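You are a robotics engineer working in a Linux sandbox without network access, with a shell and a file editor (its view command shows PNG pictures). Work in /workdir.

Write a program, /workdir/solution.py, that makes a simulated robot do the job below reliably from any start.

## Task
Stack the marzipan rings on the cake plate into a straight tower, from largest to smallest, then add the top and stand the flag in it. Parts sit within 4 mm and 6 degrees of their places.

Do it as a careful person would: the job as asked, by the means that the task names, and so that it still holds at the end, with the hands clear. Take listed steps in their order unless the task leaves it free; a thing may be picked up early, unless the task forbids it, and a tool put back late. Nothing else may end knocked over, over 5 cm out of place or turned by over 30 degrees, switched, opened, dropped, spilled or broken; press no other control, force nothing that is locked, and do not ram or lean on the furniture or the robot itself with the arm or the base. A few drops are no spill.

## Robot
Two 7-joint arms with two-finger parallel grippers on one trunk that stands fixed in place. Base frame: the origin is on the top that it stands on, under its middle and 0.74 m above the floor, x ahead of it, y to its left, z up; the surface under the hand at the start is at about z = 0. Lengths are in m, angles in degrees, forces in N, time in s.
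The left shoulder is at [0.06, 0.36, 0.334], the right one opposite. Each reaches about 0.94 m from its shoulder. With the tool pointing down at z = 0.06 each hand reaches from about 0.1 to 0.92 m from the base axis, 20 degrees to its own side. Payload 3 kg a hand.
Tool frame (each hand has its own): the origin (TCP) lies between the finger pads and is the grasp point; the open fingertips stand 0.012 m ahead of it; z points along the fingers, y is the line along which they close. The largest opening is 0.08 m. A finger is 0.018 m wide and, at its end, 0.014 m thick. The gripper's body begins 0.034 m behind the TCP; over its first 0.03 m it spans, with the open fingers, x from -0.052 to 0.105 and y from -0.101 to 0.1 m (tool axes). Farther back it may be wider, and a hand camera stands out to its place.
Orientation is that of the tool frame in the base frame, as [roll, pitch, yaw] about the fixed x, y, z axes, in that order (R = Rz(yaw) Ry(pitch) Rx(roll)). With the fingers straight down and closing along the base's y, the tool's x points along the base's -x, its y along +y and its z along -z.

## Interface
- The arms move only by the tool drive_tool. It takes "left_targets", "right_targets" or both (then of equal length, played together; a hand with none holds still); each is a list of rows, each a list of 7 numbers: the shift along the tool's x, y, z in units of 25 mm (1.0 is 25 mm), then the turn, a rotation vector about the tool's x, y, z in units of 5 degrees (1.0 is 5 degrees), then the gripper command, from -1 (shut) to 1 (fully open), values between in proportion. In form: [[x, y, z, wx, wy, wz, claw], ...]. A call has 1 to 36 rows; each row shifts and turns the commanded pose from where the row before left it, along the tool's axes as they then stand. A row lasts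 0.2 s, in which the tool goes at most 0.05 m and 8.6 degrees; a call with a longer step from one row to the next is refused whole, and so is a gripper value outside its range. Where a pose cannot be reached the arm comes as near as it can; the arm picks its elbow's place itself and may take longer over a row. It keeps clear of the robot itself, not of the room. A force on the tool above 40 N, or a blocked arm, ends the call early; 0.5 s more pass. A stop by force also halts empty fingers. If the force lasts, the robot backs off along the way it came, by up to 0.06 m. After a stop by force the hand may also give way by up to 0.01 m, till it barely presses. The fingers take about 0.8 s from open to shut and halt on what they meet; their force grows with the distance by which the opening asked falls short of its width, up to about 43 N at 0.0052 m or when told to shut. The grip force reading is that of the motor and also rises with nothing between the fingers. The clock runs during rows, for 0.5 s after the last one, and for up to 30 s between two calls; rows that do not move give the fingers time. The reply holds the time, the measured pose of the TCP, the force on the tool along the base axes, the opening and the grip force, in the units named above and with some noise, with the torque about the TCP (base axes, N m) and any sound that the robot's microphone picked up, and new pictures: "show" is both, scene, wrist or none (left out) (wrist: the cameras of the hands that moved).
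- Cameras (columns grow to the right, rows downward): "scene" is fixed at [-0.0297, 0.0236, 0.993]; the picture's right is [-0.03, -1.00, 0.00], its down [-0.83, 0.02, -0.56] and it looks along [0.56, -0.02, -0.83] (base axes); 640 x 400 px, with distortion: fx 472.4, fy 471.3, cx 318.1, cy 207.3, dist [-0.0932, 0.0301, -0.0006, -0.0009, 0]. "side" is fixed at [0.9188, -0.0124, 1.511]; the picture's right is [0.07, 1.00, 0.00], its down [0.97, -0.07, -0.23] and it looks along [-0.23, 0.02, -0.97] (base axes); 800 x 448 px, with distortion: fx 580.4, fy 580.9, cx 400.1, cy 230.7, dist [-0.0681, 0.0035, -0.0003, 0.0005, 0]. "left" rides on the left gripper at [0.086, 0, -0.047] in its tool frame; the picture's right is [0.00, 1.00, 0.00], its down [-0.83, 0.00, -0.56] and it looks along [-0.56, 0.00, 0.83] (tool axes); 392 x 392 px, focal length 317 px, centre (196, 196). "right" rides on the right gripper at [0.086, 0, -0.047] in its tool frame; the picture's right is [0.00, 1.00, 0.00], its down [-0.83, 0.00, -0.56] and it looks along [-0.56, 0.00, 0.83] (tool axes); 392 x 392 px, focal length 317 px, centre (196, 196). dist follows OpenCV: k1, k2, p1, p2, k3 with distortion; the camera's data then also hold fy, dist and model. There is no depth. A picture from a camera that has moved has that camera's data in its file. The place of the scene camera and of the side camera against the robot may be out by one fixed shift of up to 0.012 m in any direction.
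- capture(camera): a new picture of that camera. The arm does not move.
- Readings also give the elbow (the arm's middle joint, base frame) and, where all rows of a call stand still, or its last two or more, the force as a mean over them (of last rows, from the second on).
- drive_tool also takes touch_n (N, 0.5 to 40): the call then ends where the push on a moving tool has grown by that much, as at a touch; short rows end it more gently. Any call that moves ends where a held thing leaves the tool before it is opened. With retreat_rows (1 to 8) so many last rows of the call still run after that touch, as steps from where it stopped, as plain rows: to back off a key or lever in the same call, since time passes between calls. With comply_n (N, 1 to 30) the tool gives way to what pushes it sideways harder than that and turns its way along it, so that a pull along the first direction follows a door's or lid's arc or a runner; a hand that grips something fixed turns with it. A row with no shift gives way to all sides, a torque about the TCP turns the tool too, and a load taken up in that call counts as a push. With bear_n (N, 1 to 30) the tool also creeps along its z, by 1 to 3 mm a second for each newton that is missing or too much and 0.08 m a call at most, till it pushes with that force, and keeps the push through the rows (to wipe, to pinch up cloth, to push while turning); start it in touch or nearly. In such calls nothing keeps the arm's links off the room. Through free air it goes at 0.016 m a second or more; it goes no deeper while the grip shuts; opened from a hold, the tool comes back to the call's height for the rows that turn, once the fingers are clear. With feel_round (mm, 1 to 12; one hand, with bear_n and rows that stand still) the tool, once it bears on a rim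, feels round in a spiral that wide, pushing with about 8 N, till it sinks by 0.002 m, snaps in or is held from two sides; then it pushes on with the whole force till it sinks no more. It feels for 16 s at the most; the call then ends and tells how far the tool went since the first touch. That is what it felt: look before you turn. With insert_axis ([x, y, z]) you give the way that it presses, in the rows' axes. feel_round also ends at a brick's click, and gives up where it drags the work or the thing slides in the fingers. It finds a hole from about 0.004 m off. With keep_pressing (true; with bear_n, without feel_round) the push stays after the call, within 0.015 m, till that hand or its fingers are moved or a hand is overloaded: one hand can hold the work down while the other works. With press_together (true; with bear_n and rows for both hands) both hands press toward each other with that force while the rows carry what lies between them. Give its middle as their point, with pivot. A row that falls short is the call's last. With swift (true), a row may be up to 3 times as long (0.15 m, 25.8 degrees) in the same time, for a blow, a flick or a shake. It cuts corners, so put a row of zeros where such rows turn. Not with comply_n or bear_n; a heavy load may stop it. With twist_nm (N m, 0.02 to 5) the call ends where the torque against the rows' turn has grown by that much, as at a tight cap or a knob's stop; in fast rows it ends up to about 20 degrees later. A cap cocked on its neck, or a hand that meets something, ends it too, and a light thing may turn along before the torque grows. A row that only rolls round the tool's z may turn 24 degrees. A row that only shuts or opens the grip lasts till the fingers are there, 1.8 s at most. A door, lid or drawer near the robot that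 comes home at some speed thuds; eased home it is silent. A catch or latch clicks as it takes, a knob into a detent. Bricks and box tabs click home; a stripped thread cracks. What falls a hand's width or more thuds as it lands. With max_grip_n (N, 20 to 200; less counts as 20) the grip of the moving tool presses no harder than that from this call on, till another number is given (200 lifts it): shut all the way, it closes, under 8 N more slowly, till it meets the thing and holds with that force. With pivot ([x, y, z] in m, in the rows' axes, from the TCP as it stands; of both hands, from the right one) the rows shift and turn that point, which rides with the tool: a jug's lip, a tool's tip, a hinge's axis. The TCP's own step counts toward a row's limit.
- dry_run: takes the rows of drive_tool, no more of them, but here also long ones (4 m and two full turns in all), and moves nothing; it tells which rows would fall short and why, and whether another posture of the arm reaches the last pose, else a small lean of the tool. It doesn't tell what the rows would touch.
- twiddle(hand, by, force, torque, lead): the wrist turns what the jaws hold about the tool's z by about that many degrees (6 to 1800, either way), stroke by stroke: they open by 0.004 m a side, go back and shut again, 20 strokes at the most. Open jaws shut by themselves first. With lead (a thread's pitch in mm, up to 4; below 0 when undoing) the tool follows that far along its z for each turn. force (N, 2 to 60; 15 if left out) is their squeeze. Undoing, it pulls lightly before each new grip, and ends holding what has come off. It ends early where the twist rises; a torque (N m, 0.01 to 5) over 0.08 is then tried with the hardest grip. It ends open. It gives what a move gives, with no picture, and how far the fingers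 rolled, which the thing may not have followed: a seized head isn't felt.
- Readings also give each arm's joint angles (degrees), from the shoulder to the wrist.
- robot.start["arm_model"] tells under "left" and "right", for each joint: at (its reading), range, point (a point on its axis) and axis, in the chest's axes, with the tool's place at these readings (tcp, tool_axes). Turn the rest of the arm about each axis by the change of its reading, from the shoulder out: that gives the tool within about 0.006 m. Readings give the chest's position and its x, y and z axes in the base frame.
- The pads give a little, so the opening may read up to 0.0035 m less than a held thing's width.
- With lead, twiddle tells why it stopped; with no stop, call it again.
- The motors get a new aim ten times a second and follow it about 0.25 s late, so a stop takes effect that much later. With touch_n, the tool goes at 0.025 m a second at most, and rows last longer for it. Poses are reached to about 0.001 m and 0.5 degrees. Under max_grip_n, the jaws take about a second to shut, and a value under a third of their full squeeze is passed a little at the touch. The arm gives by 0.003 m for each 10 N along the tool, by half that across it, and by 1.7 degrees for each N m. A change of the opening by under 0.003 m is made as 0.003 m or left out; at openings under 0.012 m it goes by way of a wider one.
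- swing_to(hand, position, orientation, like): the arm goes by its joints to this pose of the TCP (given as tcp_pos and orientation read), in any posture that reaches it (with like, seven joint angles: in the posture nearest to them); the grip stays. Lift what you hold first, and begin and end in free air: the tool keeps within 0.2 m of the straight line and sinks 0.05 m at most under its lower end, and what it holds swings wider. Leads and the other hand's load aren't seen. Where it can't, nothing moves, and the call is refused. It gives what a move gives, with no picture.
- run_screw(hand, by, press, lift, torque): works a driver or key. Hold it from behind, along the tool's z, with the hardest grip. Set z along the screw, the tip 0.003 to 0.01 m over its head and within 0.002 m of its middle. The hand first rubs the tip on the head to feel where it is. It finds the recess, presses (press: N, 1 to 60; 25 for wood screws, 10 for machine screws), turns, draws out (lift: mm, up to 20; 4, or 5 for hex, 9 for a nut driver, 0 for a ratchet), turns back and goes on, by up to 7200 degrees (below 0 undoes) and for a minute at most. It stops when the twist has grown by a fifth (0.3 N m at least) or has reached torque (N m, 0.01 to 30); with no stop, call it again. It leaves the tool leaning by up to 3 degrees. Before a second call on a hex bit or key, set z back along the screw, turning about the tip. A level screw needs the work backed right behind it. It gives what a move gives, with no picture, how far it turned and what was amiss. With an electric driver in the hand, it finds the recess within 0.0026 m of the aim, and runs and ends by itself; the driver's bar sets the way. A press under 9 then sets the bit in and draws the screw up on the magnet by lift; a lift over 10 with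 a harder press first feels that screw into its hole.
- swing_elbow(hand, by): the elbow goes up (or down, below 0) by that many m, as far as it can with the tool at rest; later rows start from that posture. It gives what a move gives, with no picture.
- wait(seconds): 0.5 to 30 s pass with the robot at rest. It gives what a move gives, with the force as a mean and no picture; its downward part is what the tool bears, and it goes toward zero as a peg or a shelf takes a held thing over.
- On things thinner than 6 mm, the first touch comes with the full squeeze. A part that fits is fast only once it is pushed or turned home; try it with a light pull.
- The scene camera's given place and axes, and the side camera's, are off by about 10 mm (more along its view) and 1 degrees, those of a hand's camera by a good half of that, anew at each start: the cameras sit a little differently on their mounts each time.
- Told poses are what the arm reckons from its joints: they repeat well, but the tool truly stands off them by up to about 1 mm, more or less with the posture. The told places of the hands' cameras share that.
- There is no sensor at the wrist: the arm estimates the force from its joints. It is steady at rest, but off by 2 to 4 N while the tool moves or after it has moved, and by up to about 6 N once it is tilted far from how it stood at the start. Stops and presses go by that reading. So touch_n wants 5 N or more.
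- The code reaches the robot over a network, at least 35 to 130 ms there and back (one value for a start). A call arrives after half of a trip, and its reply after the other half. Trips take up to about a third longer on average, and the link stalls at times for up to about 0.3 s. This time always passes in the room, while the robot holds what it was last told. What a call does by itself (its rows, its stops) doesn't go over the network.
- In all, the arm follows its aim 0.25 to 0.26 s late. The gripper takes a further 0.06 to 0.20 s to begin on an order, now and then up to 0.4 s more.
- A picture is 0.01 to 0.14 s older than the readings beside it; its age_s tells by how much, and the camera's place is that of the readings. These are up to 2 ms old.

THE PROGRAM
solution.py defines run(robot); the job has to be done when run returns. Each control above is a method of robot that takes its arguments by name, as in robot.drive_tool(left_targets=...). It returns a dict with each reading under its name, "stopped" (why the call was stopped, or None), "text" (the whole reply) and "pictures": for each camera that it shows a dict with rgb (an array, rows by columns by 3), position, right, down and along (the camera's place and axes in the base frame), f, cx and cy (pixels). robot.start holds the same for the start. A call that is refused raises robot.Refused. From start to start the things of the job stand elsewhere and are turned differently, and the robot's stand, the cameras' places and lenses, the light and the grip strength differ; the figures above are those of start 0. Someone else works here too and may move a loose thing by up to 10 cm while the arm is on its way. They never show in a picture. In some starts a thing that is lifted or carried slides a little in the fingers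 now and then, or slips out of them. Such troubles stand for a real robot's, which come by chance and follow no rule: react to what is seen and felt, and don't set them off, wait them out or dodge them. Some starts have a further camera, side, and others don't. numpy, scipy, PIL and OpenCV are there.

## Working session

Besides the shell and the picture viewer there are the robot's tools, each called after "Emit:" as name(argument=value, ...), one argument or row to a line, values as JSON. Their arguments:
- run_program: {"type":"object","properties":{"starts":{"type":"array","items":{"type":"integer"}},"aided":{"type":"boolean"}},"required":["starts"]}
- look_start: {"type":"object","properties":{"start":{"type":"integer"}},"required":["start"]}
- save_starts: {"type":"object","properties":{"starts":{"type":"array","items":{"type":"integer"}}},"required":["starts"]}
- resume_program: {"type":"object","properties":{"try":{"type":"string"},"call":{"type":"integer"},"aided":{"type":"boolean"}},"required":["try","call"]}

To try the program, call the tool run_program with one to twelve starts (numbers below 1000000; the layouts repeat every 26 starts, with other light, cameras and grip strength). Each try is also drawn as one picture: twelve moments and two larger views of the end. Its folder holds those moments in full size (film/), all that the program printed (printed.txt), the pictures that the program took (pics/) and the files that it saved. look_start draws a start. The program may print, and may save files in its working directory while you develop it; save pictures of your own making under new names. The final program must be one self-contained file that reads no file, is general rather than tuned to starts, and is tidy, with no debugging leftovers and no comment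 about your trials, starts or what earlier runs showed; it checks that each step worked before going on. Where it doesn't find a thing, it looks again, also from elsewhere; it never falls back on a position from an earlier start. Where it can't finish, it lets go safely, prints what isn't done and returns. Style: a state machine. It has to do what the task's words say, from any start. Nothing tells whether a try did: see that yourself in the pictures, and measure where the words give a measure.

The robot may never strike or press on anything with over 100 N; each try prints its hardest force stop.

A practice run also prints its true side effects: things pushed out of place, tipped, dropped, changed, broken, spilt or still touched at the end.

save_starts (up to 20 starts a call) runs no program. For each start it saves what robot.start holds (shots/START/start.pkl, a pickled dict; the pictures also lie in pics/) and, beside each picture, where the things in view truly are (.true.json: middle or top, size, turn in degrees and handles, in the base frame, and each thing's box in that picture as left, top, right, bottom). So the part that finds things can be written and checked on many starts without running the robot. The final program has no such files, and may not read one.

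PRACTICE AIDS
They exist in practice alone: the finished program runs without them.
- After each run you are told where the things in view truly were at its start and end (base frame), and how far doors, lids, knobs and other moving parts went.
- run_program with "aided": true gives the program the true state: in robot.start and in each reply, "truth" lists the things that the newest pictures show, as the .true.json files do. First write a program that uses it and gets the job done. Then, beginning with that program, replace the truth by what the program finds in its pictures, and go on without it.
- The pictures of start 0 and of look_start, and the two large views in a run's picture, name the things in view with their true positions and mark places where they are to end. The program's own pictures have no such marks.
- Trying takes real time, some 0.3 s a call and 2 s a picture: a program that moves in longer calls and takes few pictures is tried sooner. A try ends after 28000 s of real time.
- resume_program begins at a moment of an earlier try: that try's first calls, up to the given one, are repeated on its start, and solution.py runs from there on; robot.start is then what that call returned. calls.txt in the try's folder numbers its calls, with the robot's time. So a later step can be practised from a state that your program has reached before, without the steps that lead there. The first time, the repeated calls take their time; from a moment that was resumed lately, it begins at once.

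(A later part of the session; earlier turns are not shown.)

```bash
cd /workdir/dev; cat p2_vision.py
```

```text
# -------------------------------------------------------------------- vision

CHANNELS = {
    "red": lambda r, g, b: r,
    "green": lambda r, g, b: g,
    "warmth": lambda r, g, b: r - b,
    "white": lambda r, g, b: 3 * r - 2 * b,
    "icing": lambda r, g, b: b / (r + 30),
    "straw": lambda r, g, b: r + g - b,
    "brass": lambda r, g, b: -200 * b / (g + 10),
    "cloth": lambda r, g, b: r - 2 * g + b / 2,
}


class Picture:
    """A hand camera's picture.  Its pose follows the calibration of that camera."""

    def __init__(self, camera, shot, tcp, gap):
        self.camera, self.gap = camera, gap
        self.tool = Pose(np.array(tcp), Camera.axes_of(shot) @ camera.told.axes.T)
        self.focal, self.centre = shot["f"], np.array([shot["cx"], shot["cy"]]) - 0.5
        self.rgb = np.asarray(shot["rgb"], dtype=np.float32)
        self.size = np.array(self.rgb.shape[1::-1])
        self.crusts = {}

    @property
    def pose(self):
        mount = self.camera.mount
        return Pose(self.tool.world(mount.pos), self.tool.axes @ mount.axes)

    def project(self, points):
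        """Pixels and depths of points."""
        local = self.pose.local(points)
        depth = np.maximum(local[..., 2], 0.01)
        return self.centre + self.focal * local[..., :2] / depth[..., None], depth

    def channel(self, name, depth):
        """Warmth is red less blue; crust is warmth with the icing lines filled in."""
        if name == "colour":
            return self.rgb
        if name != "crust":
            return np.ascontiguousarray(CHANNELS[name](*np.moveaxis(self.rgb, -1, 0)))
        warmth = self.channel("warmth", depth)
        width = (int(2.5 * MM * self.focal / depth) | 1) + 2
        if width not in self.crusts:
            disc = cv2.getStructuringElement(cv2.MORPH_ELLIPSE, (width, width))
            self.crusts[width] = cv2.morphologyEx(warmth, cv2.MORPH_CLOSE, disc)
        return self.crusts[width]

    def shows(self, points, border=3):
        """Which points lie inside the picture and clear of the fingers."""
        pixels, depth = self.project(points)
        seen = ((pixels > border) & (pixels < self.size - 1 - border)).all(axis=-1) & (depth > 0.02)
        eye = self.camera.mount.pos
        rays = self.tool.local(points) - eye
        rays[np.abs(rays) < 1e-9] = 1e-9
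        margin = self.camera.doubt + 1.5 * MM
        for mirror in ([1, 1, 1], [1, -1, 1]):
            for low, high in finger_boxes(self.gap):
                near = (np.subtract(low, margin) - eye * mirror) / (rays * mirror)
                far = (np.add(high, margin) - eye * mirror) / (rays * mirror)
                seen &= np.minimum(near, far).max(axis=-1) > np.maximum(near, far).min(axis=-1)
        return seen

    def overlooks(self, body):
        """Whether the body is seen steeply enough to be measured."""
        return angle_between(unit(self.pose.pos - body.middle), UP) < 50

    def lines_up(self, one, other):
        """Whether two bodies lie on about the same line of sight."""
        eye = self.pose.pos
        return np.linalg.norm(np.cross(unit(one.middle - eye), other.middle - eye)) < 0.02

    def read(self, image, pixels):
        pixels = pixels.astype(np.float32)
        return cv2.remap(image, pixels[..., 0], pixels[..., 1], cv2.INTER_LINEAR,
                         borderMode=cv2.BORDER_REPLICATE)

    def from_above(self, channel, z, cell):
        """The channel on the level plane at z: (values with NaN where unseen, places)."""
        eye = self.pose.pos
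        ahead = self.pose.axes[:, 2]
        depth = (eye[2] - z) / max(-ahead[2], 0.5)
        steps = np.arange(-0.85 * depth, 0.85 * depth, cell)
        places = np.stack(np.meshgrid(steps, steps, [0.0], indexing="ij"), axis=-1)[:, :, 0]
        places += eye + depth * ahead
        places[..., 2] = z
        image = cv2.GaussianBlur(self.channel(channel, depth), (0, 0),
                                 0.4 * cell * self.focal / depth)
        values = self.read(image, self.project(places)[0])
        values[~self.shows(places, 0)] = np.nan
        return values, places


class Camera:
    """Where a hand camera sits on its tool: as told, and as calibrated."""

    def __init__(self, tool, shot):
        self.told = Pose(tool.local(np.array(shot["position"])), tool.axes.T @ self.axes_of(shot))
        self.mount = self.told
        self.doubt = 6 * MM

    @staticmethod
    def axes_of(shot):
        axes = np.stack([shot["right"], shot["down"], shot["along"]], axis=1)
        return Rotation.from_matrix(axes).as_matrix()


Edges = namedtuple("Edges", "points normals pixels found seen")
EDGE_STEP = 20
EDGE_BLOOM = 0.4


def find_edges(picture, body, others, reach):
    """Search the picture across the body's outlines, up to `reach` to either side."""
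    eye, axes = picture.pose
    results = [(np.zeros((0, 3)), np.zeros((0, 2)), np.zeros((0, 2)), np.zeros(0, dtype=bool))]
    total = 0
    for outline, points, normals in body.outlines(eye):
        total += len(points)
        keep = picture.shows(points)
        for other in others:
            if not outline.stark or other.middle[2] > body.middle[2] - 8 * MM:
                keep &= ~other.covers(eye, points + MM * normals, 1.2 * MM)
        if not keep.any():
            continue
        points, normals = points[keep], unit((normals[keep] @ axes)[:, :2])
        pixels, depth = picture.project(points)
        depth = np.median(depth)
        span = max(2.5, reach * picture.focal / depth)
        offsets = np.arange(-round(2 * span) - 3, round(2 * span) + 4) / 2
        lines = pixels[:, None] + offsets[:, None] * normals[:, None]
        along = (normals[:, ::-1] * [1, -1])[:, None]
        image = picture.channel(outline.channel, depth)
        values = sum(picture.read(image, lines + k * along) for k in (-0.8, 0, 0.8)) / 3
        steps = values[:, :-6] - values[:, 6:]
        sharp = steps + values[:, 2:-4] - values[:, 4:-2]
        if outline.channel == "colour":
            steps, sharp = (np.linalg.norm(v, axis=-1) for v in (steps, sharp))
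        offsets = offsets[3:-3]
        peaks = (sharp[:, 1:-1] >= sharp[:, :-2]) & (sharp[:, 1:-1] > sharp[:, 2:])
        liking = peaks * sharp[:, 1:-1] * np.exp(-0.6 * (offsets[1:-1] / span) ** 2)
        rows, best = np.arange(len(points)), liking.argmax(axis=1) + 1
        before, at, after = (sharp[rows, best + k] for k in (-1, 0, 1))
        shift = offsets[best] + 0.25 * (before - after) / np.minimum(before - 2 * at + after, -1e-6)
        found = (liking.max(axis=1) > 0) & (steps[rows, best] > EDGE_STEP)
        results.append((body.frame.local(points), normals,
                        pixels + np.where(found, shift - EDGE_BLOOM, 0)[:, None] * normals, found))
    points, normals, pixels, found = map(np.concatenate, zip(*results))
    return Edges(points, normals, pixels, found, len(points) / total)


def edge_misses(picture, body, edges):
    """Miss of each edge point, in units of its usual scatter, and that unit in pixels."""
    pixels, depth = picture.project(body.frame.world(edges.points))
    scatter = np.hypot(0.5, 0.3 * MM * picture.focal / depth)
    return ((pixels - edges.pixels) * edges.normals).sum(axis=1) / scatter, scatter


class Match(namedtuple("Match", "body share seen")):
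    """`seen` is how much of the outline was in view, `share` how much of that was there."""

    @property
    def merit(self):
        return self.share * min(self.seen / 0.25, 1)

    def good(self, seen=0.35):
        return self.seen >= seen and self.share >= 0.65


def compare(pictures, body, others):
    hits, seen = [], 0
    for picture in pictures:
        edges = find_edges(picture, body, others, 1.5 * MM)
        hits.extend(edges.found & (np.abs(edge_misses(picture, body, edges)[0]) < 2.2))
        seen += edges.seen
    return Match(body, sum(hits) / max(len(hits), 1), seen)


# What is known of a body beforehand: the spreads along three axes of its point at the
# height `pivot`, and of its tilt about these axes.
Belief = namedtuple("Belief", "shift tilt pivot axes", defaults=(0, np.eye(3)))
LEVEL = Belief((0.03, 0.03, 0.5 * MM), (0.3, 0.3, 0.3))
LOOSE = Belief((0.03, 0.03, 6 * MM), (12, 12, 12))
NEARBY = Belief((3 * MM, 3 * MM, MM), (1, 1, 1))
STANDING = Belief((MM, MM, 1.5 * MM), (4, 4, 4))
WIDEST = np.array([16, 12, 8, 5, 3, 1.5, 1.5]) * MM
WIDE = np.array([8, 5, 3, 1.5, 1.5]) * MM
NARROW = np.array([4, 2, 1.5]) * MM
SHARED_ERROR = 3


def fit(sightings, beliefs, others=(), reaches=WIDE, camera=None):
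    """Move bodies, and a camera's mount if given, till outlines and edges agree.

    `sightings` are (picture, body) pairs; `beliefs` maps each body to its Belief.
    """
    slots = {body: slice(6 * i, 6 * i + 6) for i, body in enumerate(beliefs)}
    believed = {body: body.copy() for body in beliefs}
    size = 6 * len(beliefs) + 6
    mount_slot = slice(size - 6, size)
    mount_spread = np.repeat([10 * MM, np.radians(0.8)], 3)
    for reach in reaches:
        measured = [(picture, body, find_edges(picture, body,
                                               [o for o in others if o is not body], reach))
                    for picture, body in sightings]
        for _ in range(3):
            normal, pull = np.zeros((size, size)), np.zeros(size)
            for picture, body, edges in measured:
                misses, scatter = edge_misses(picture, body, edges)
                points = body.frame.world(edges.points)
                local = picture.pose.local(points)
                across = (edges.normals * local[:, :2]).sum(axis=1) / local[:, 2]
                slope = np.column_stack([edges.normals, -across])
                slope *= (picture.focal / local[:, 2] / scatter)[:, None]
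                in_base = slope @ picture.pose.axes.T
                rows = np.zeros((len(points), size))
                rows[:, slots[body]] = np.hstack([in_base, np.cross(points - body.pos, in_base)])
                if picture.camera is camera:
                    rows[:, mount_slot] = -np.hstack([slope, np.cross(local, slope)])
                weights = edges.found / (1 + (misses * MM / reach) ** 2) / SHARED_ERROR ** 2
                normal += rows.T @ (rows * weights[:, None])
                pull -= rows.T @ (misses * weights)
            for body, belief in beliefs.items():
                axes = np.kron(np.eye(2), belief.axes)
                spread = np.concatenate([belief.shift, np.radians(belief.tilt)])
                lever = np.eye(6)
                lever[:3, 3:] = np.cross(belief.pivot * body.axis, np.eye(3))
                stiffness = lever.T @ axes @ np.diag(spread ** -2.0) @ axes.T @ lever
                drift = np.concatenate([body.pos - believed[body].pos,
                                        np.cross(believed[body].axis, body.axis)])
                normal[slots[body], slots[body]] += stiffness
                pull[slots[body]] -= stiffness @ drift
            normal[mount_slot, mount_slot] += np.diag(mount_spread ** -2.0)
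            if camera:
                told, mount = camera.told, camera.mount
                twist = Rotation.from_matrix(told.axes.T @ mount.axes).as_rotvec()
                pull[mount_slot] -= np.concatenate([told.local(mount.pos), twist]) / mount_spread ** 2
            step = np.linalg.solve(normal, pull)
            for body, slot in slots.items():
                body.pos = body.pos + step[slot][:3]
                body.axis = rotation(step[slot][3:]) @ body.axis
            if camera:
                shift, twist = step[mount_slot].reshape(2, 3)
                camera.mount = Pose(mount.world(shift), mount.axes @ rotation(twist))


def match(pictures, guess, belief, others, reaches=WIDE):
    body = guess.copy()
    fit([(picture, body) for picture in pictures], {body: belief}, others, reaches)
    return compare(pictures, body, others)


def best_match(pictures, guesses, belief, others, reaches=WIDE):
    """Fit from one guess after another, till one of them leaves no doubt."""
    best = None
    for guess in guesses:
        found = match(pictures, guess, belief, others, reaches)
        if not best or found.merit > best.merit + 0.04:
            best = found
        if best.share > 0.88:
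            break
    return best


def match_loose(pictures, guess, others):
    """Fit a part that may lean.  The smaller it is, the farther it leans over an edge."""
    shape = guess.shape
    if shape is FLAG:
        guesses = [guess.upright(guess.pos).swung(0.07 * hinge, 0) for hinge in spokes(6)]
        return best_match(pictures, [guess, *guesses], STANDING, others)
    found = match(pictures, guess, LOOSE, others)
    if found.share > 0.8 or shape.radius > 0.035:
        return found
    lower = guess.upright(guess.middle - UP * (shape.height / 2 + 4 * MM))
    guesses = [lower.swung(hinge * 9 * MM / shape.radius, shape.height / 2) for hinge in spokes(6)]
    return best_match(pictures, [found.body, *guesses], LOOSE, others, WIDEST[1:])


def match_holder(pictures, guess):
    guesses = [guess.upright(guess.pos + out * radius)
               for radius in (0.011, 0.022) for out in spokes(round(radius / 0.0018))]
    return best_match(pictures, [guess, *guesses], LEVEL, ())


def match_held(picture, load, others):
    """Fit the top or the flag, which may have slid or swung in the fingers since the grip."""
    body, pivot = load.carried(TOOL, picture.tool), np.linalg.norm(load.pos)
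    guesses = [body.swung(np.radians(swing) * picture.tool.axes[:, 1], pivot)
               for swing in sorted(range(-40, 41, 4), key=abs)]
    belief = Belief((0.7 * MM, 0.7 * MM, 3 * MM), (0.7, 3, 1), pivot, picture.tool.axes)
    return best_match([picture], guesses, belief, others, WIDE[1:])


class Imprint:
    """A ring's icing as seen when it is gripped, to follow it in the fingers.

    A slide is six numbers: a shift and a rotation vector in the tool frame.
    """

    SPREAD = np.array([5 * MM, 2 * MM, 5 * MM, 0.1, 0.2, 0.07])
    SLIDES = np.array(list(product(np.arange(-9, 10, 1.5) * MM, [0], np.arange(-3, 13, 1.5) * MM,
                                   np.arange(-3, 4) * 0.07, np.arange(-4, 5) * 0.09, [0])))

    def __init__(self, picture, load):
        self.body, self.slide = load, np.zeros(6)
        body = load.carried(TOOL, picture.tool)
        grid = np.stack(np.meshgrid(*(np.arange(0, n, 3) for n in picture.size)), axis=-1)
        pixels = grid.reshape(-1, 2)
        rays = np.column_stack([(pixels - picture.centre) / picture.focal, np.ones(len(pixels))])
        points, hit = body.struck(picture.pose.pos, rays @ picture.pose.axes.T)
        hit = (hit & picture.shows(points)).reshape(grid.shape[:2]).astype(np.uint8)
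        inner = cv2.erode(hit, np.ones((5, 5))).ravel() > 0
        self.points = picture.tool.local(points[inner])
        self.looks = [self.sample(picture, image, self.slide, self.points)
                      for image in self.images(picture)]

    @staticmethod
    def images(picture):
        image = picture.channel("icing", 1)
        return [cv2.GaussianBlur(image, (0, 0), blur) for blur in (3, 1)]

    @staticmethod
    def sample(picture, image, slides, points):
        """The image at the points after each slide, with mean 0 and spread 1."""
        moved = points @ np.swapaxes(rotation(slides[..., 3:]), -1, -2) + slides[..., None, :3]
        pixels = picture.project(picture.tool.world(moved))[0]
        values = map_coordinates(image, [pixels[..., 1], pixels[..., 0]], order=1, mode="nearest")
        values -= values.mean(axis=-1, keepdims=True)
        return values / (values.std(axis=-1, keepdims=True) + 1e-6)

    def follow(self, picture):
        """The part as it now lies in the tool frame, or None if it is not recognised."""
        images = self.images(picture)
        seen = np.flatnonzero(picture.shows(picture.tool.world(self.points), 0))

        def refine(slide):
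            for image, look in zip(images, self.looks):
                def misses(scaled):
                    values = self.sample(picture, image, scaled * self.SPREAD, self.points[seen])
                    return np.concatenate([np.tanh(values - look[seen]) / 2, scaled])

                slide = least_squares(misses, slide / self.SPREAD, diff_step=1e-3,
                                      xtol=1e-3).x * self.SPREAD
            values = self.sample(picture, images[1], slide, self.points[seen])
            return np.mean(values * self.looks[1][seen]), slide

        likeness, slide = refine(self.slide)
        if likeness < 0.85:
            few = seen[::len(seen) // 300 + 1]
            rough = self.sample(picture, images[0], self.SLIDES, self.points[few]) @ self.looks[0][few]
            likeness, slide = max([(likeness, slide), *map(refine, self.SLIDES[np.argsort(-rough)[:6]])],
                                  key=lambda result: result[0])
        self.likeness = likeness
        if likeness < 0.6:
            return None
        self.slide = slide
        return self.body.carried(TOOL, Pose(slide[:3], rotation(slide[3:])))


def likely_places(picture, shape, z, count):
    """Places on the level z where the picture looks most like the shape."""
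    probe, cell = shape.probe, 2.5 * MM
    values, places = picture.from_above(probe.channel, z + probe.height, cell)
    rim = int(max(probe.lows) / cell) + 2
    padded = np.pad(values, rim, constant_values=np.nan)

    def shifted(offset):
        row, column = rim + np.round(offset[:2] / cell).astype(int)
        return padded[row:row + values.shape[0], column:column + values.shape[1]]

    score = np.zeros_like(values)
    for out in spokes(24):
        low = np.max([shifted(out * radius) for radius in probe.lows], axis=0)
        score += np.nan_to_num(np.clip(shifted(out * probe.high) - low, -20, 70)) / 24
    score = cv2.GaussianBlur(score, (0, 0), 1)
    peaks = np.argwhere((score == cv2.dilate(score, np.ones((9, 9)))) & (score > 14))
    peaks = sorted(map(tuple, peaks), key=lambda peak: -score[peak])
    return [places[peak] - UP * probe.height for peak in peaks[:count]]


def cloth_share(pictures, flag, direction):
    """Share of a cloth flying in this direction that shows red in the pictures."""
    points = flag.cloth_points(direction)
    red = []
    for picture in pictures:
        pixels = picture.project(points)[0][None]
        values = picture.read(picture.channel("cloth", 1), pixels)[0]
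        red.extend(values[picture.shows(points)] > 40)
    return sum(red) / max(len(red), len(points))


def fly_cloth(pictures, flag):
    """Turn the flag's cloth to where the pictures show it; return how much of it they show."""
    directions = spokes(36) @ flag.frame.axes.T
    shares = np.array([cloth_share(pictures, flag, direction) for direction in directions])
    best = np.argmax(shares + (np.roll(shares, 1) + np.roll(shares, -1)) / 2)
    flag.side = directions[best]
    return shares[best]


BOARD_HEIGHT = 11.2 * MM
# The board's corners, measured from the flag holder, which is a part of it.
BOARD = (np.array([-0.295, -0.481]), np.array([0.045, 0.379]))


def board_contrast(picture, board):
    """How clearly the picture shows the edges of a dark board at this pose."""
    corners = np.column_stack([box_corners(*BOARD)[[0, 1, 3, 2]], np.zeros(4)])
    sides = np.roll(corners, -1, axis=0) - corners
    rim = corners + np.linspace(0.05, 0.95, 25)[:, None, None] * sides
    outward = 9 * MM * unit(np.cross(UP, sides))
    inside, outside = (board.world(rim + k * outward).reshape(-1, 3) for k in (-1, 1))
    inner, outer = (picture.read(picture.rgb, picture.project(points)[0][None])[0]
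                    for points in (inside, outside))
    steps = np.minimum(np.linalg.norm(outer - inner, axis=1), 60)
    steps = steps[picture.shows(inside) & picture.shows(outside)]
    return steps.sum() / max(len(steps), 30)
```

```bash
cd /workdir/dev; cat p3_motion.py p4_grips.py
```

```text
# -------------------------------------------------------------------- motion

DOWN = np.diag([-1.0, 1.0, -1.0])
OPEN = 0.08
# The hand behind its fingers, as boxes in the tool frame: palm, camera bracket and flange.
HAND = (([-0.033, -0.102, -0.2], [0.033, 0.102, -0.034]),
        ([-0.054, -0.026, -0.11], [0.107, 0.026, -0.034]),
        ([-0.047, -0.047, -0.2], [0.047, 0.047, -0.09]))
HAND_CORNERS = np.concatenate([box_corners(*box) for box in HAND])
ARM_RADIUS = 0.058
MAX_ROWS = 36


class Setback(Exception):
    """A step did not work; the job takes stock and tries again."""


def attitude(yaw, pitch=0.0):
    """Tool axes, fingers down.  A pitch above zero raises the camera's side."""
    return turn("z", yaw) @ DOWN @ turn("y", pitch)


class Room:
    """What a hand has to keep clear of: parts, the ground and the leaflet.

    The leaflet leans back from behind the board, so all that strip is kept clear.
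    """

    def __init__(self, bodies, board):
        self.points = np.concatenate([np.zeros((0, 3))] + [body.points() for body in bodies])
        self.board = board

    def ground_gap(self, points):
        over_board = True
        if self.board:
            over_board = box_distance(self.board.local(points)[:, :2], *BOARD) < 6 * MM
        return (points[:, 2] - over_board * BOARD_HEIGHT).min()

    def leaflet_gap(self, points):
        if not self.board:
            return np.inf
        x, y, z = self.board.local(points).T
        face = 0.9 * (x - BOARD[0][0] + 0.02 + 0.45 * z)
        beside = np.abs(y - np.mean(BOARD, axis=0)[1]) - 0.32
        beyond = np.stack([face, beside, z - 0.255], axis=1)
        return box_distance(beyond, [-2] * 3, [0] * 3).min()

    def clearance(self, hand, pose, opening, load=None):
        """The least gap between these and the arm, the hand or the load in its fingers."""
        local = pose.local(self.points)
        local = local[np.abs(local[:, :2]).max(axis=1) < 0.2]
        mirrored = np.column_stack([local[:, 0], np.abs(local[:, 1]), local[:, 2]])
        gaps = [box_distance(mirrored, *box).min(initial=1) for box in finger_boxes(opening)]
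        corners = pose.world(HAND_CORNERS)
        gaps += [box_distance(local, *box).min(initial=1) - 3 * MM for box in HAND]
        gaps += [self.ground_gap(corners) - 3 * MM, self.leaflet_gap(corners)]
        arm = hand.forearm(pose)
        tall = self.points[self.points[:, 2] > 0.08]
        gaps += [np.linalg.norm(tall[:, None] - arm, axis=-1).min(initial=1) - ARM_RADIUS,
                 self.leaflet_gap(arm) - ARM_RADIUS]
        if load:
            points = load.points()
            box = points.min(axis=0), points.max(axis=0)
            gaps += [box_distance(local, *box).min(initial=1),
                     self.leaflet_gap(pose.world(box_corners(*box)))]
        return min(gaps)

    def route(self, hand, goal, opening, load):
        """The lowest way to the goal that keeps well clear: straight, or up, across and down."""
        ends = [(pose, self.clearance(hand, pose, opening, load)) for pose in (hand.pose, goal)]

        def slack(pose):
            wanted = min(gap - 2 * MM + 0.3 * (apart(pose.pos, end.pos)
                                               + 0.1 * np.linalg.norm(pose.axes - end.axes))
                         for end, gap in ends)
            return self.clearance(hand, pose, opening, load) - min(wanted, 0.02)

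        ways = [[goal]]
        for height in np.arange(min(hand.pose.pos[2], goal.pos[2]) + 0.03, 0.46, 0.03):
            ways.append([hand.within_reach(end.shifted(UP * (height - end.pos[2])))
                         for end, _ in ends if end.pos[2] < height] + [goal])
        for way in ways:
            if all(slack(pose) >= 0 for leg in zip([hand.pose] + way, way)
                   for pose in hand.between(*leg, np.linspace(0, 1, hand.steps(*leg, 0.02) + 1))):
                return way
        raise Setback("there is no clear way")


class Hand:
    REACH = 0.695
    MAX_TWIST = 125

    def __init__(self, robot, name):
        self.robot, self.name = robot, name
        self.side = 1 if name == "left" else -1
        self.shoulder = np.add(robot.start["chest position"],
                               robot.start["arm_model"][name]["point"][1])
        self.rest = Pose(self.shoulder + [0.6, 0.1 * self.side, 0.0], attitude(0))
        self.note(robot.start)
        self.opening = OPEN
        self.camera = Camera(self.pose, robot.start["pictures"][name])

    def note(self, reply):
        axes = Rotation.from_euler("xyz", reply[f"{self.name}_orientation"], degrees=True)
        self.pose = Pose(np.array(reply[f"{self.name}_tcp_pos"]), axes.as_matrix())
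        self.gap = reply[f"{self.name}_finger_gap"]
        self.squeeze = reply[f"{self.name}_grasp_force"]
        self.joints = reply[f"{self.name}_joint angles"]
        self.elbow = np.array(reply[f"{self.name}_elbow"])

    @property
    def holding(self):
        return self.squeeze > 1 and self.gap > 3 * MM

    @property
    def contorted(self):
        return abs(self.joints[2]) > 50

    def forearm(self, pose):
        """Middles of balls that fill the arm's end.  The forearm bulges to the inner side."""
        wrist, axis = self.wrist(pose), pose.axes[:, 2]
        back = unit(self.shoulder - wrist)
        to_elbow = unit(back + min(1.3 * (0.8 - self.stretch(pose)), 0.6) * UP)
        inward = self.side * unit(np.cross(back, axis))
        return np.array([pose.pos - 0.207 * axis] + [
            wrist + along * to_elbow + aside * inward
            for along, aside in ((0, 0), (0, 0.07), (0.07, 0), (0.07, 0.06), (0.14, 0.03))])

    def wrist(self, pose):
        axis = pose.axes[:, 2]
        flange = pose.pos - 0.207 * axis
        back = self.shoulder - flange
        return flange + 0.088 * unit(back - (back @ axis) * axis)

    def stretch(self, pose):
        return np.linalg.norm(self.wrist(pose) - self.shoulder)

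    @property
    def elbow_swing(self):
        """How far the elbow has swung aside from its highest place."""
        line = unit(self.wrist(self.pose) - self.shoulder)
        return angle_between(unit(np.cross(line, UP)), unit(np.cross(line, self.elbow - self.shoulder)))

    def easy_yaw(self, place):
        """The yaw at which the last joint is in the middle of its range."""
        x, y, _ = place - self.shoulder
        return np.degrees(np.arctan2(y, x)) - 45 * self.side

    def twist(self, pose):
        level = rotation(-lean_vector(-pose.axes[:, 2])) @ pose.axes @ DOWN
        yaw = np.degrees(np.arctan2(level[1, 0], level[0, 0]))
        return (yaw - self.easy_yaw(pose.pos) + 180) % 360 - 180

    def yaw(self, pose):
        return self.easy_yaw(pose.pos) + self.twist(pose)

    def reaches(self, pose):
        return 0.235 < self.stretch(pose) < self.REACH and abs(self.twist(pose)) < self.MAX_TWIST

    def within_reach(self, pose):
        while self.stretch(pose) > self.REACH:
            pose = pose.shifted(5 * MM * unit((self.shoulder - pose.pos) * [1, 1, 0]))
        return pose

    def facing(self, target, distance, axes):
        """The pose with these axes from which the camera looks straight at the target."""
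        mount = self.camera.told
        return Pose(target - axes @ (mount.pos + distance * mount.axes[:, 2]), axes)

    def steps(self, start, goal, pace):
        """Rows needed from pose to pose."""
        lean = angle_between(start.axes[:, 2], goal.axes[:, 2])
        swing = lean + abs(self.yaw(goal) - self.yaw(start))
        return int(max(np.linalg.norm(goal.pos - start.pos) / pace, swing / 7.5)) + 1

    def between(self, start, goal, shares):
        """Poses part of the way along, turning the way round that the last joint allows."""
        first, last = (np.concatenate([pose.pos, lean_vector(-pose.axes[:, 2]), [self.yaw(pose)]])
                       for pose in (start, goal))
        for share in shares:
            mix = first + share * (last - first)
            yield Pose(mix[:3], rotation(mix[3:6]) @ attitude(mix[6]))

    def move(self, way, pace=0.045, touch=None, look=False):
        """Go through the poses; return the picture from the end if asked to look.

        With `touch` the move is slow and ends early at that force.
        """
        if self.elbow_swing > 20:
            self.note(self.robot.swing_elbow(hand=self.name, by=0.3))
        poses = [self.pose]
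        for goal in way:
            if touch:
                lengths = [1] * self.steps(poses[-1], goal, 4.5 * MM)
            else:
                lengths = [0.4] + [1] * (self.steps(poses[-1], goal, pace) - 1) + [0.5, 0.15]
            poses += self.between(poses[-1], goal, np.cumsum(lengths) / sum(lengths))
        rows = [[*a.local(b.pos) / 0.025,
                 *Rotation.from_matrix(a.axes.T @ b.axes).as_rotvec(degrees=True) / 5]
                for a, b in zip(poses, poses[1:] + poses[-1:])]
        was_holding = self.holding
        reply = self.drive(rows, look, **({"touch_n": touch} if touch else {}))
        if was_holding and not self.holding:
            raise Setback("it slipped out of the fingers")
        if not touch and np.linalg.norm(self.pose.pos - way[-1].pos) > 8 * MM:
            raise Setback(f"the {self.name} hand fell short: {reply['stopped']}")
        return self.picture(reply["pictures"]) if look else None

    def picture(self, shots=None):
        shots = shots or self.robot.capture(camera=self.name)["pictures"]
        return Picture(self.camera, shots[self.name], self.pose.pos, self.gap)

    def set_fingers(self, opening):
        self.opening = opening
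        self.drive([[0] * 6] * 3, False, max_grip_n=20)

    def pinch(self, hold):
        """Close on a part.  The jaws only hold steady while well short of the opening asked."""
        self.set_fingers(hold.width - hold.squeeze)
        if self.opening > 0.01 and (self.squeeze < 4 or self.gap - self.opening < 1.2 * MM):
            self.set_fingers(self.opening - 3.2 * MM)
        if not self.holding or not -8 * MM < self.gap - hold.width < 4 * MM:
            raise Setback("the fingers did not close on it")

    def drive(self, rows, look, **options):
        rows = [[float(value) for value in (*row, 2 * self.opening / OPEN - 1)] for row in rows]
        while True:
            chunk, rows = rows[:MAX_ROWS], rows[MAX_ROWS:]
            reply = self.robot.drive_tool(**{f"{self.name}_targets": chunk}, **options,
                                          show="wrist" if look and not rows else "none")
            self.note(reply)
            if reply["stopped"] or not rows:
                return reply

    def straighten(self):
        """Bring the elbow back up, with the hand at its place of rest."""
        self.note(self.robot.swing_to(hand=self.name, position=self.rest.pos.tolist(),
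                                      orientation=[180, 0, 180], like=[0, 20, 0, 110, 0, 50, 0]))


# --------------------------------------------------------------------- grips

# Marzipan is soft, so the fingers are asked to close only `squeeze` past its width.
# `radius` is where the fingers hold a ring's wall, or 0 to hold the part across.
# `tips` is the height of the fingertips above the part's underside.
Hold = namedtuple("Hold", "radius width squeeze opening tips")
Grip = namedtuple("Grip", "hand pose opening")
APPROACH = 0.045
# The fingers that hold the first ring stand over the plate's rim, so they hold it
# higher up and let it go just above the plate's floor.
RIM_LIFT = 4 * MM


def hold_for(shape):
    width = 2 * shape.radius
    if shape is FLAG:
        return Hold(0, width, width, 0.032, 90 * MM)
    if width > 0.07:
        return Hold(shape.radius - WALL / 2 - 0.4 * MM, WALL, 3 * MM, 0.034,
                    5 * MM if shape is RINGS[0] else 3 * MM)
    return Hold(0, width, 5.5 * MM, width + 0.014, 3 * MM)


def fingertips(pose, opening):
    tips = box_corners(*finger_boxes(opening)[0])
    return pose.world(np.concatenate([tips, tips * [1, -1, 1]]))


def strain(hand, pose):
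    """Cost of a pose for the arm: it likes a middling twist and some reach to spare."""
    stretch = hand.stretch(pose)
    return (hand.twist(pose) / 100) ** 2 + max(stretch - 0.64, 0.29 - stretch, 0) / 0.05


def crowding(clearance):
    return np.inf if clearance < 0.5 * MM else max(0.016 - clearance, 0) ** 2 / 0.007 ** 2


def cheapest(options, further_cost):
    """The best of (cost, option) pairs; the further cost is worked out only where it matters."""
    least, best = np.inf, None
    for cost, option in sorted(options, key=lambda pair: pair[0]):
        if cost >= least:
            break
        cost += further_cost(option)
        if cost < least:
            least, best = cost, option
    return best


def plan_grip(part, hands, room):
    """The best way, if any, to take the part with the fingers square to it and clear of the rest."""
    hold, frame = hold_for(part.shape), part.frame
    options = []
    for yaw, pitch, side in product(range(0, 360, 10), (0, -8, 8, -15, 15, -21, 21, 28),
                                    (1, -1) if hold.radius else (0,)):
        axes = frame.axes @ attitude(yaw, pitch)
        ahead = 12 * MM * np.cos(np.radians(pitch)) + 9 * MM * np.sin(np.radians(abs(pitch)))
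        pose = Pose(part.pos + (hold.tips + ahead) * part.axis + side * hold.radius * axes[:, 1],
                    axes)
        rise = max(1.5 * MM - room.ground_gap(fingertips(pose, hold.opening)), 0)
        if rise > 4.5 * MM:
            continue
        pose = pose.shifted(rise * part.axis)
        cost = ((pitch / 8) ** 2 if hold.radius else abs(pitch) / 10) + rise / (1.5 * MM)
        if part.shape is FLAG:
            toward_camera, toward_finger = part.side @ axes[:, 0], abs(part.side @ axes[:, 1])
            cost += (toward_camera > 0) + 3 * (toward_camera > 0.95) + 9 * (toward_finger > 0.6)
        for hand in hands:
            if hand.reaches(pose) and hand.reaches(pose.backed(APPROACH)):
                across = max(-hand.side * part.pos[1], 0) / 0.05
                options.append((cost + across + strain(hand, pose), Grip(hand, pose, hold.opening)))
    return cheapest(options, lambda grip: crowding(room.clearance(*grip)))


def placing_pose(load, seat, yaw):
    """The tool pose that puts the load (a body in the tool frame) upright on the seat."""
    axes = turn("z", yaw) @ rotation(-lean_vector(DOWN @ load.axis)) @ DOWN
    return Pose(seat - axes @ load.pos, axes)


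def plan_placing(hand, load, seat, room):
    """The best yaw for setting the load down."""
    options = []
    for yaw in range(0, 360, 15):
        pose = placing_pose(load, seat, yaw)
        if hand.reaches(pose) and hand.reaches(pose.shifted(0.07 * UP)):
            swing = abs(hand.yaw(pose) - hand.yaw(hand.pose))
            options.append((strain(hand, pose) + swing / 90, yaw))
    yaw = cheapest(options, lambda yaw: crowding(
        room.clearance(hand, placing_pose(load, seat, yaw), hand.gap + 0.012) - 5 * MM))
    if yaw is None:
        raise Setback("there is no room to set it down")
    return yaw


def plan_view(hand, target, distance, yaw, pitch, room, screens):
    """A pose near the one asked for from which the target is seen free of the screens."""
    options = []
    for turned, tipped, farther in product(range(-180, 180, 20), (0, -12, 15, -30), (1, 1.3, 1.7)):
        pose = hand.facing(target, distance * farther, attitude(yaw + turned, pitch + tipped))
        if pitch + tipped > -20 and hand.reaches(pose):
            swing = abs(hand.yaw(pose) - yaw)
            cost = swing / 60 + abs(tipped) / 15 + 3 * (farther - 1) + strain(hand, pose)
            options.append((cost, pose))

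    def hindrance(pose):
        eye = pose.world(hand.camera.told.pos)
        hidden = any(screen.covers(eye, target[None], 0.025)[0] for screen in screens)
        return 3 * hidden + crowding(room.clearance(hand, pose, OPEN) - 0.01)

    pose = cheapest(options, hindrance)
    if not pose:
        raise Setback("there is no room to look")
    return pose
```

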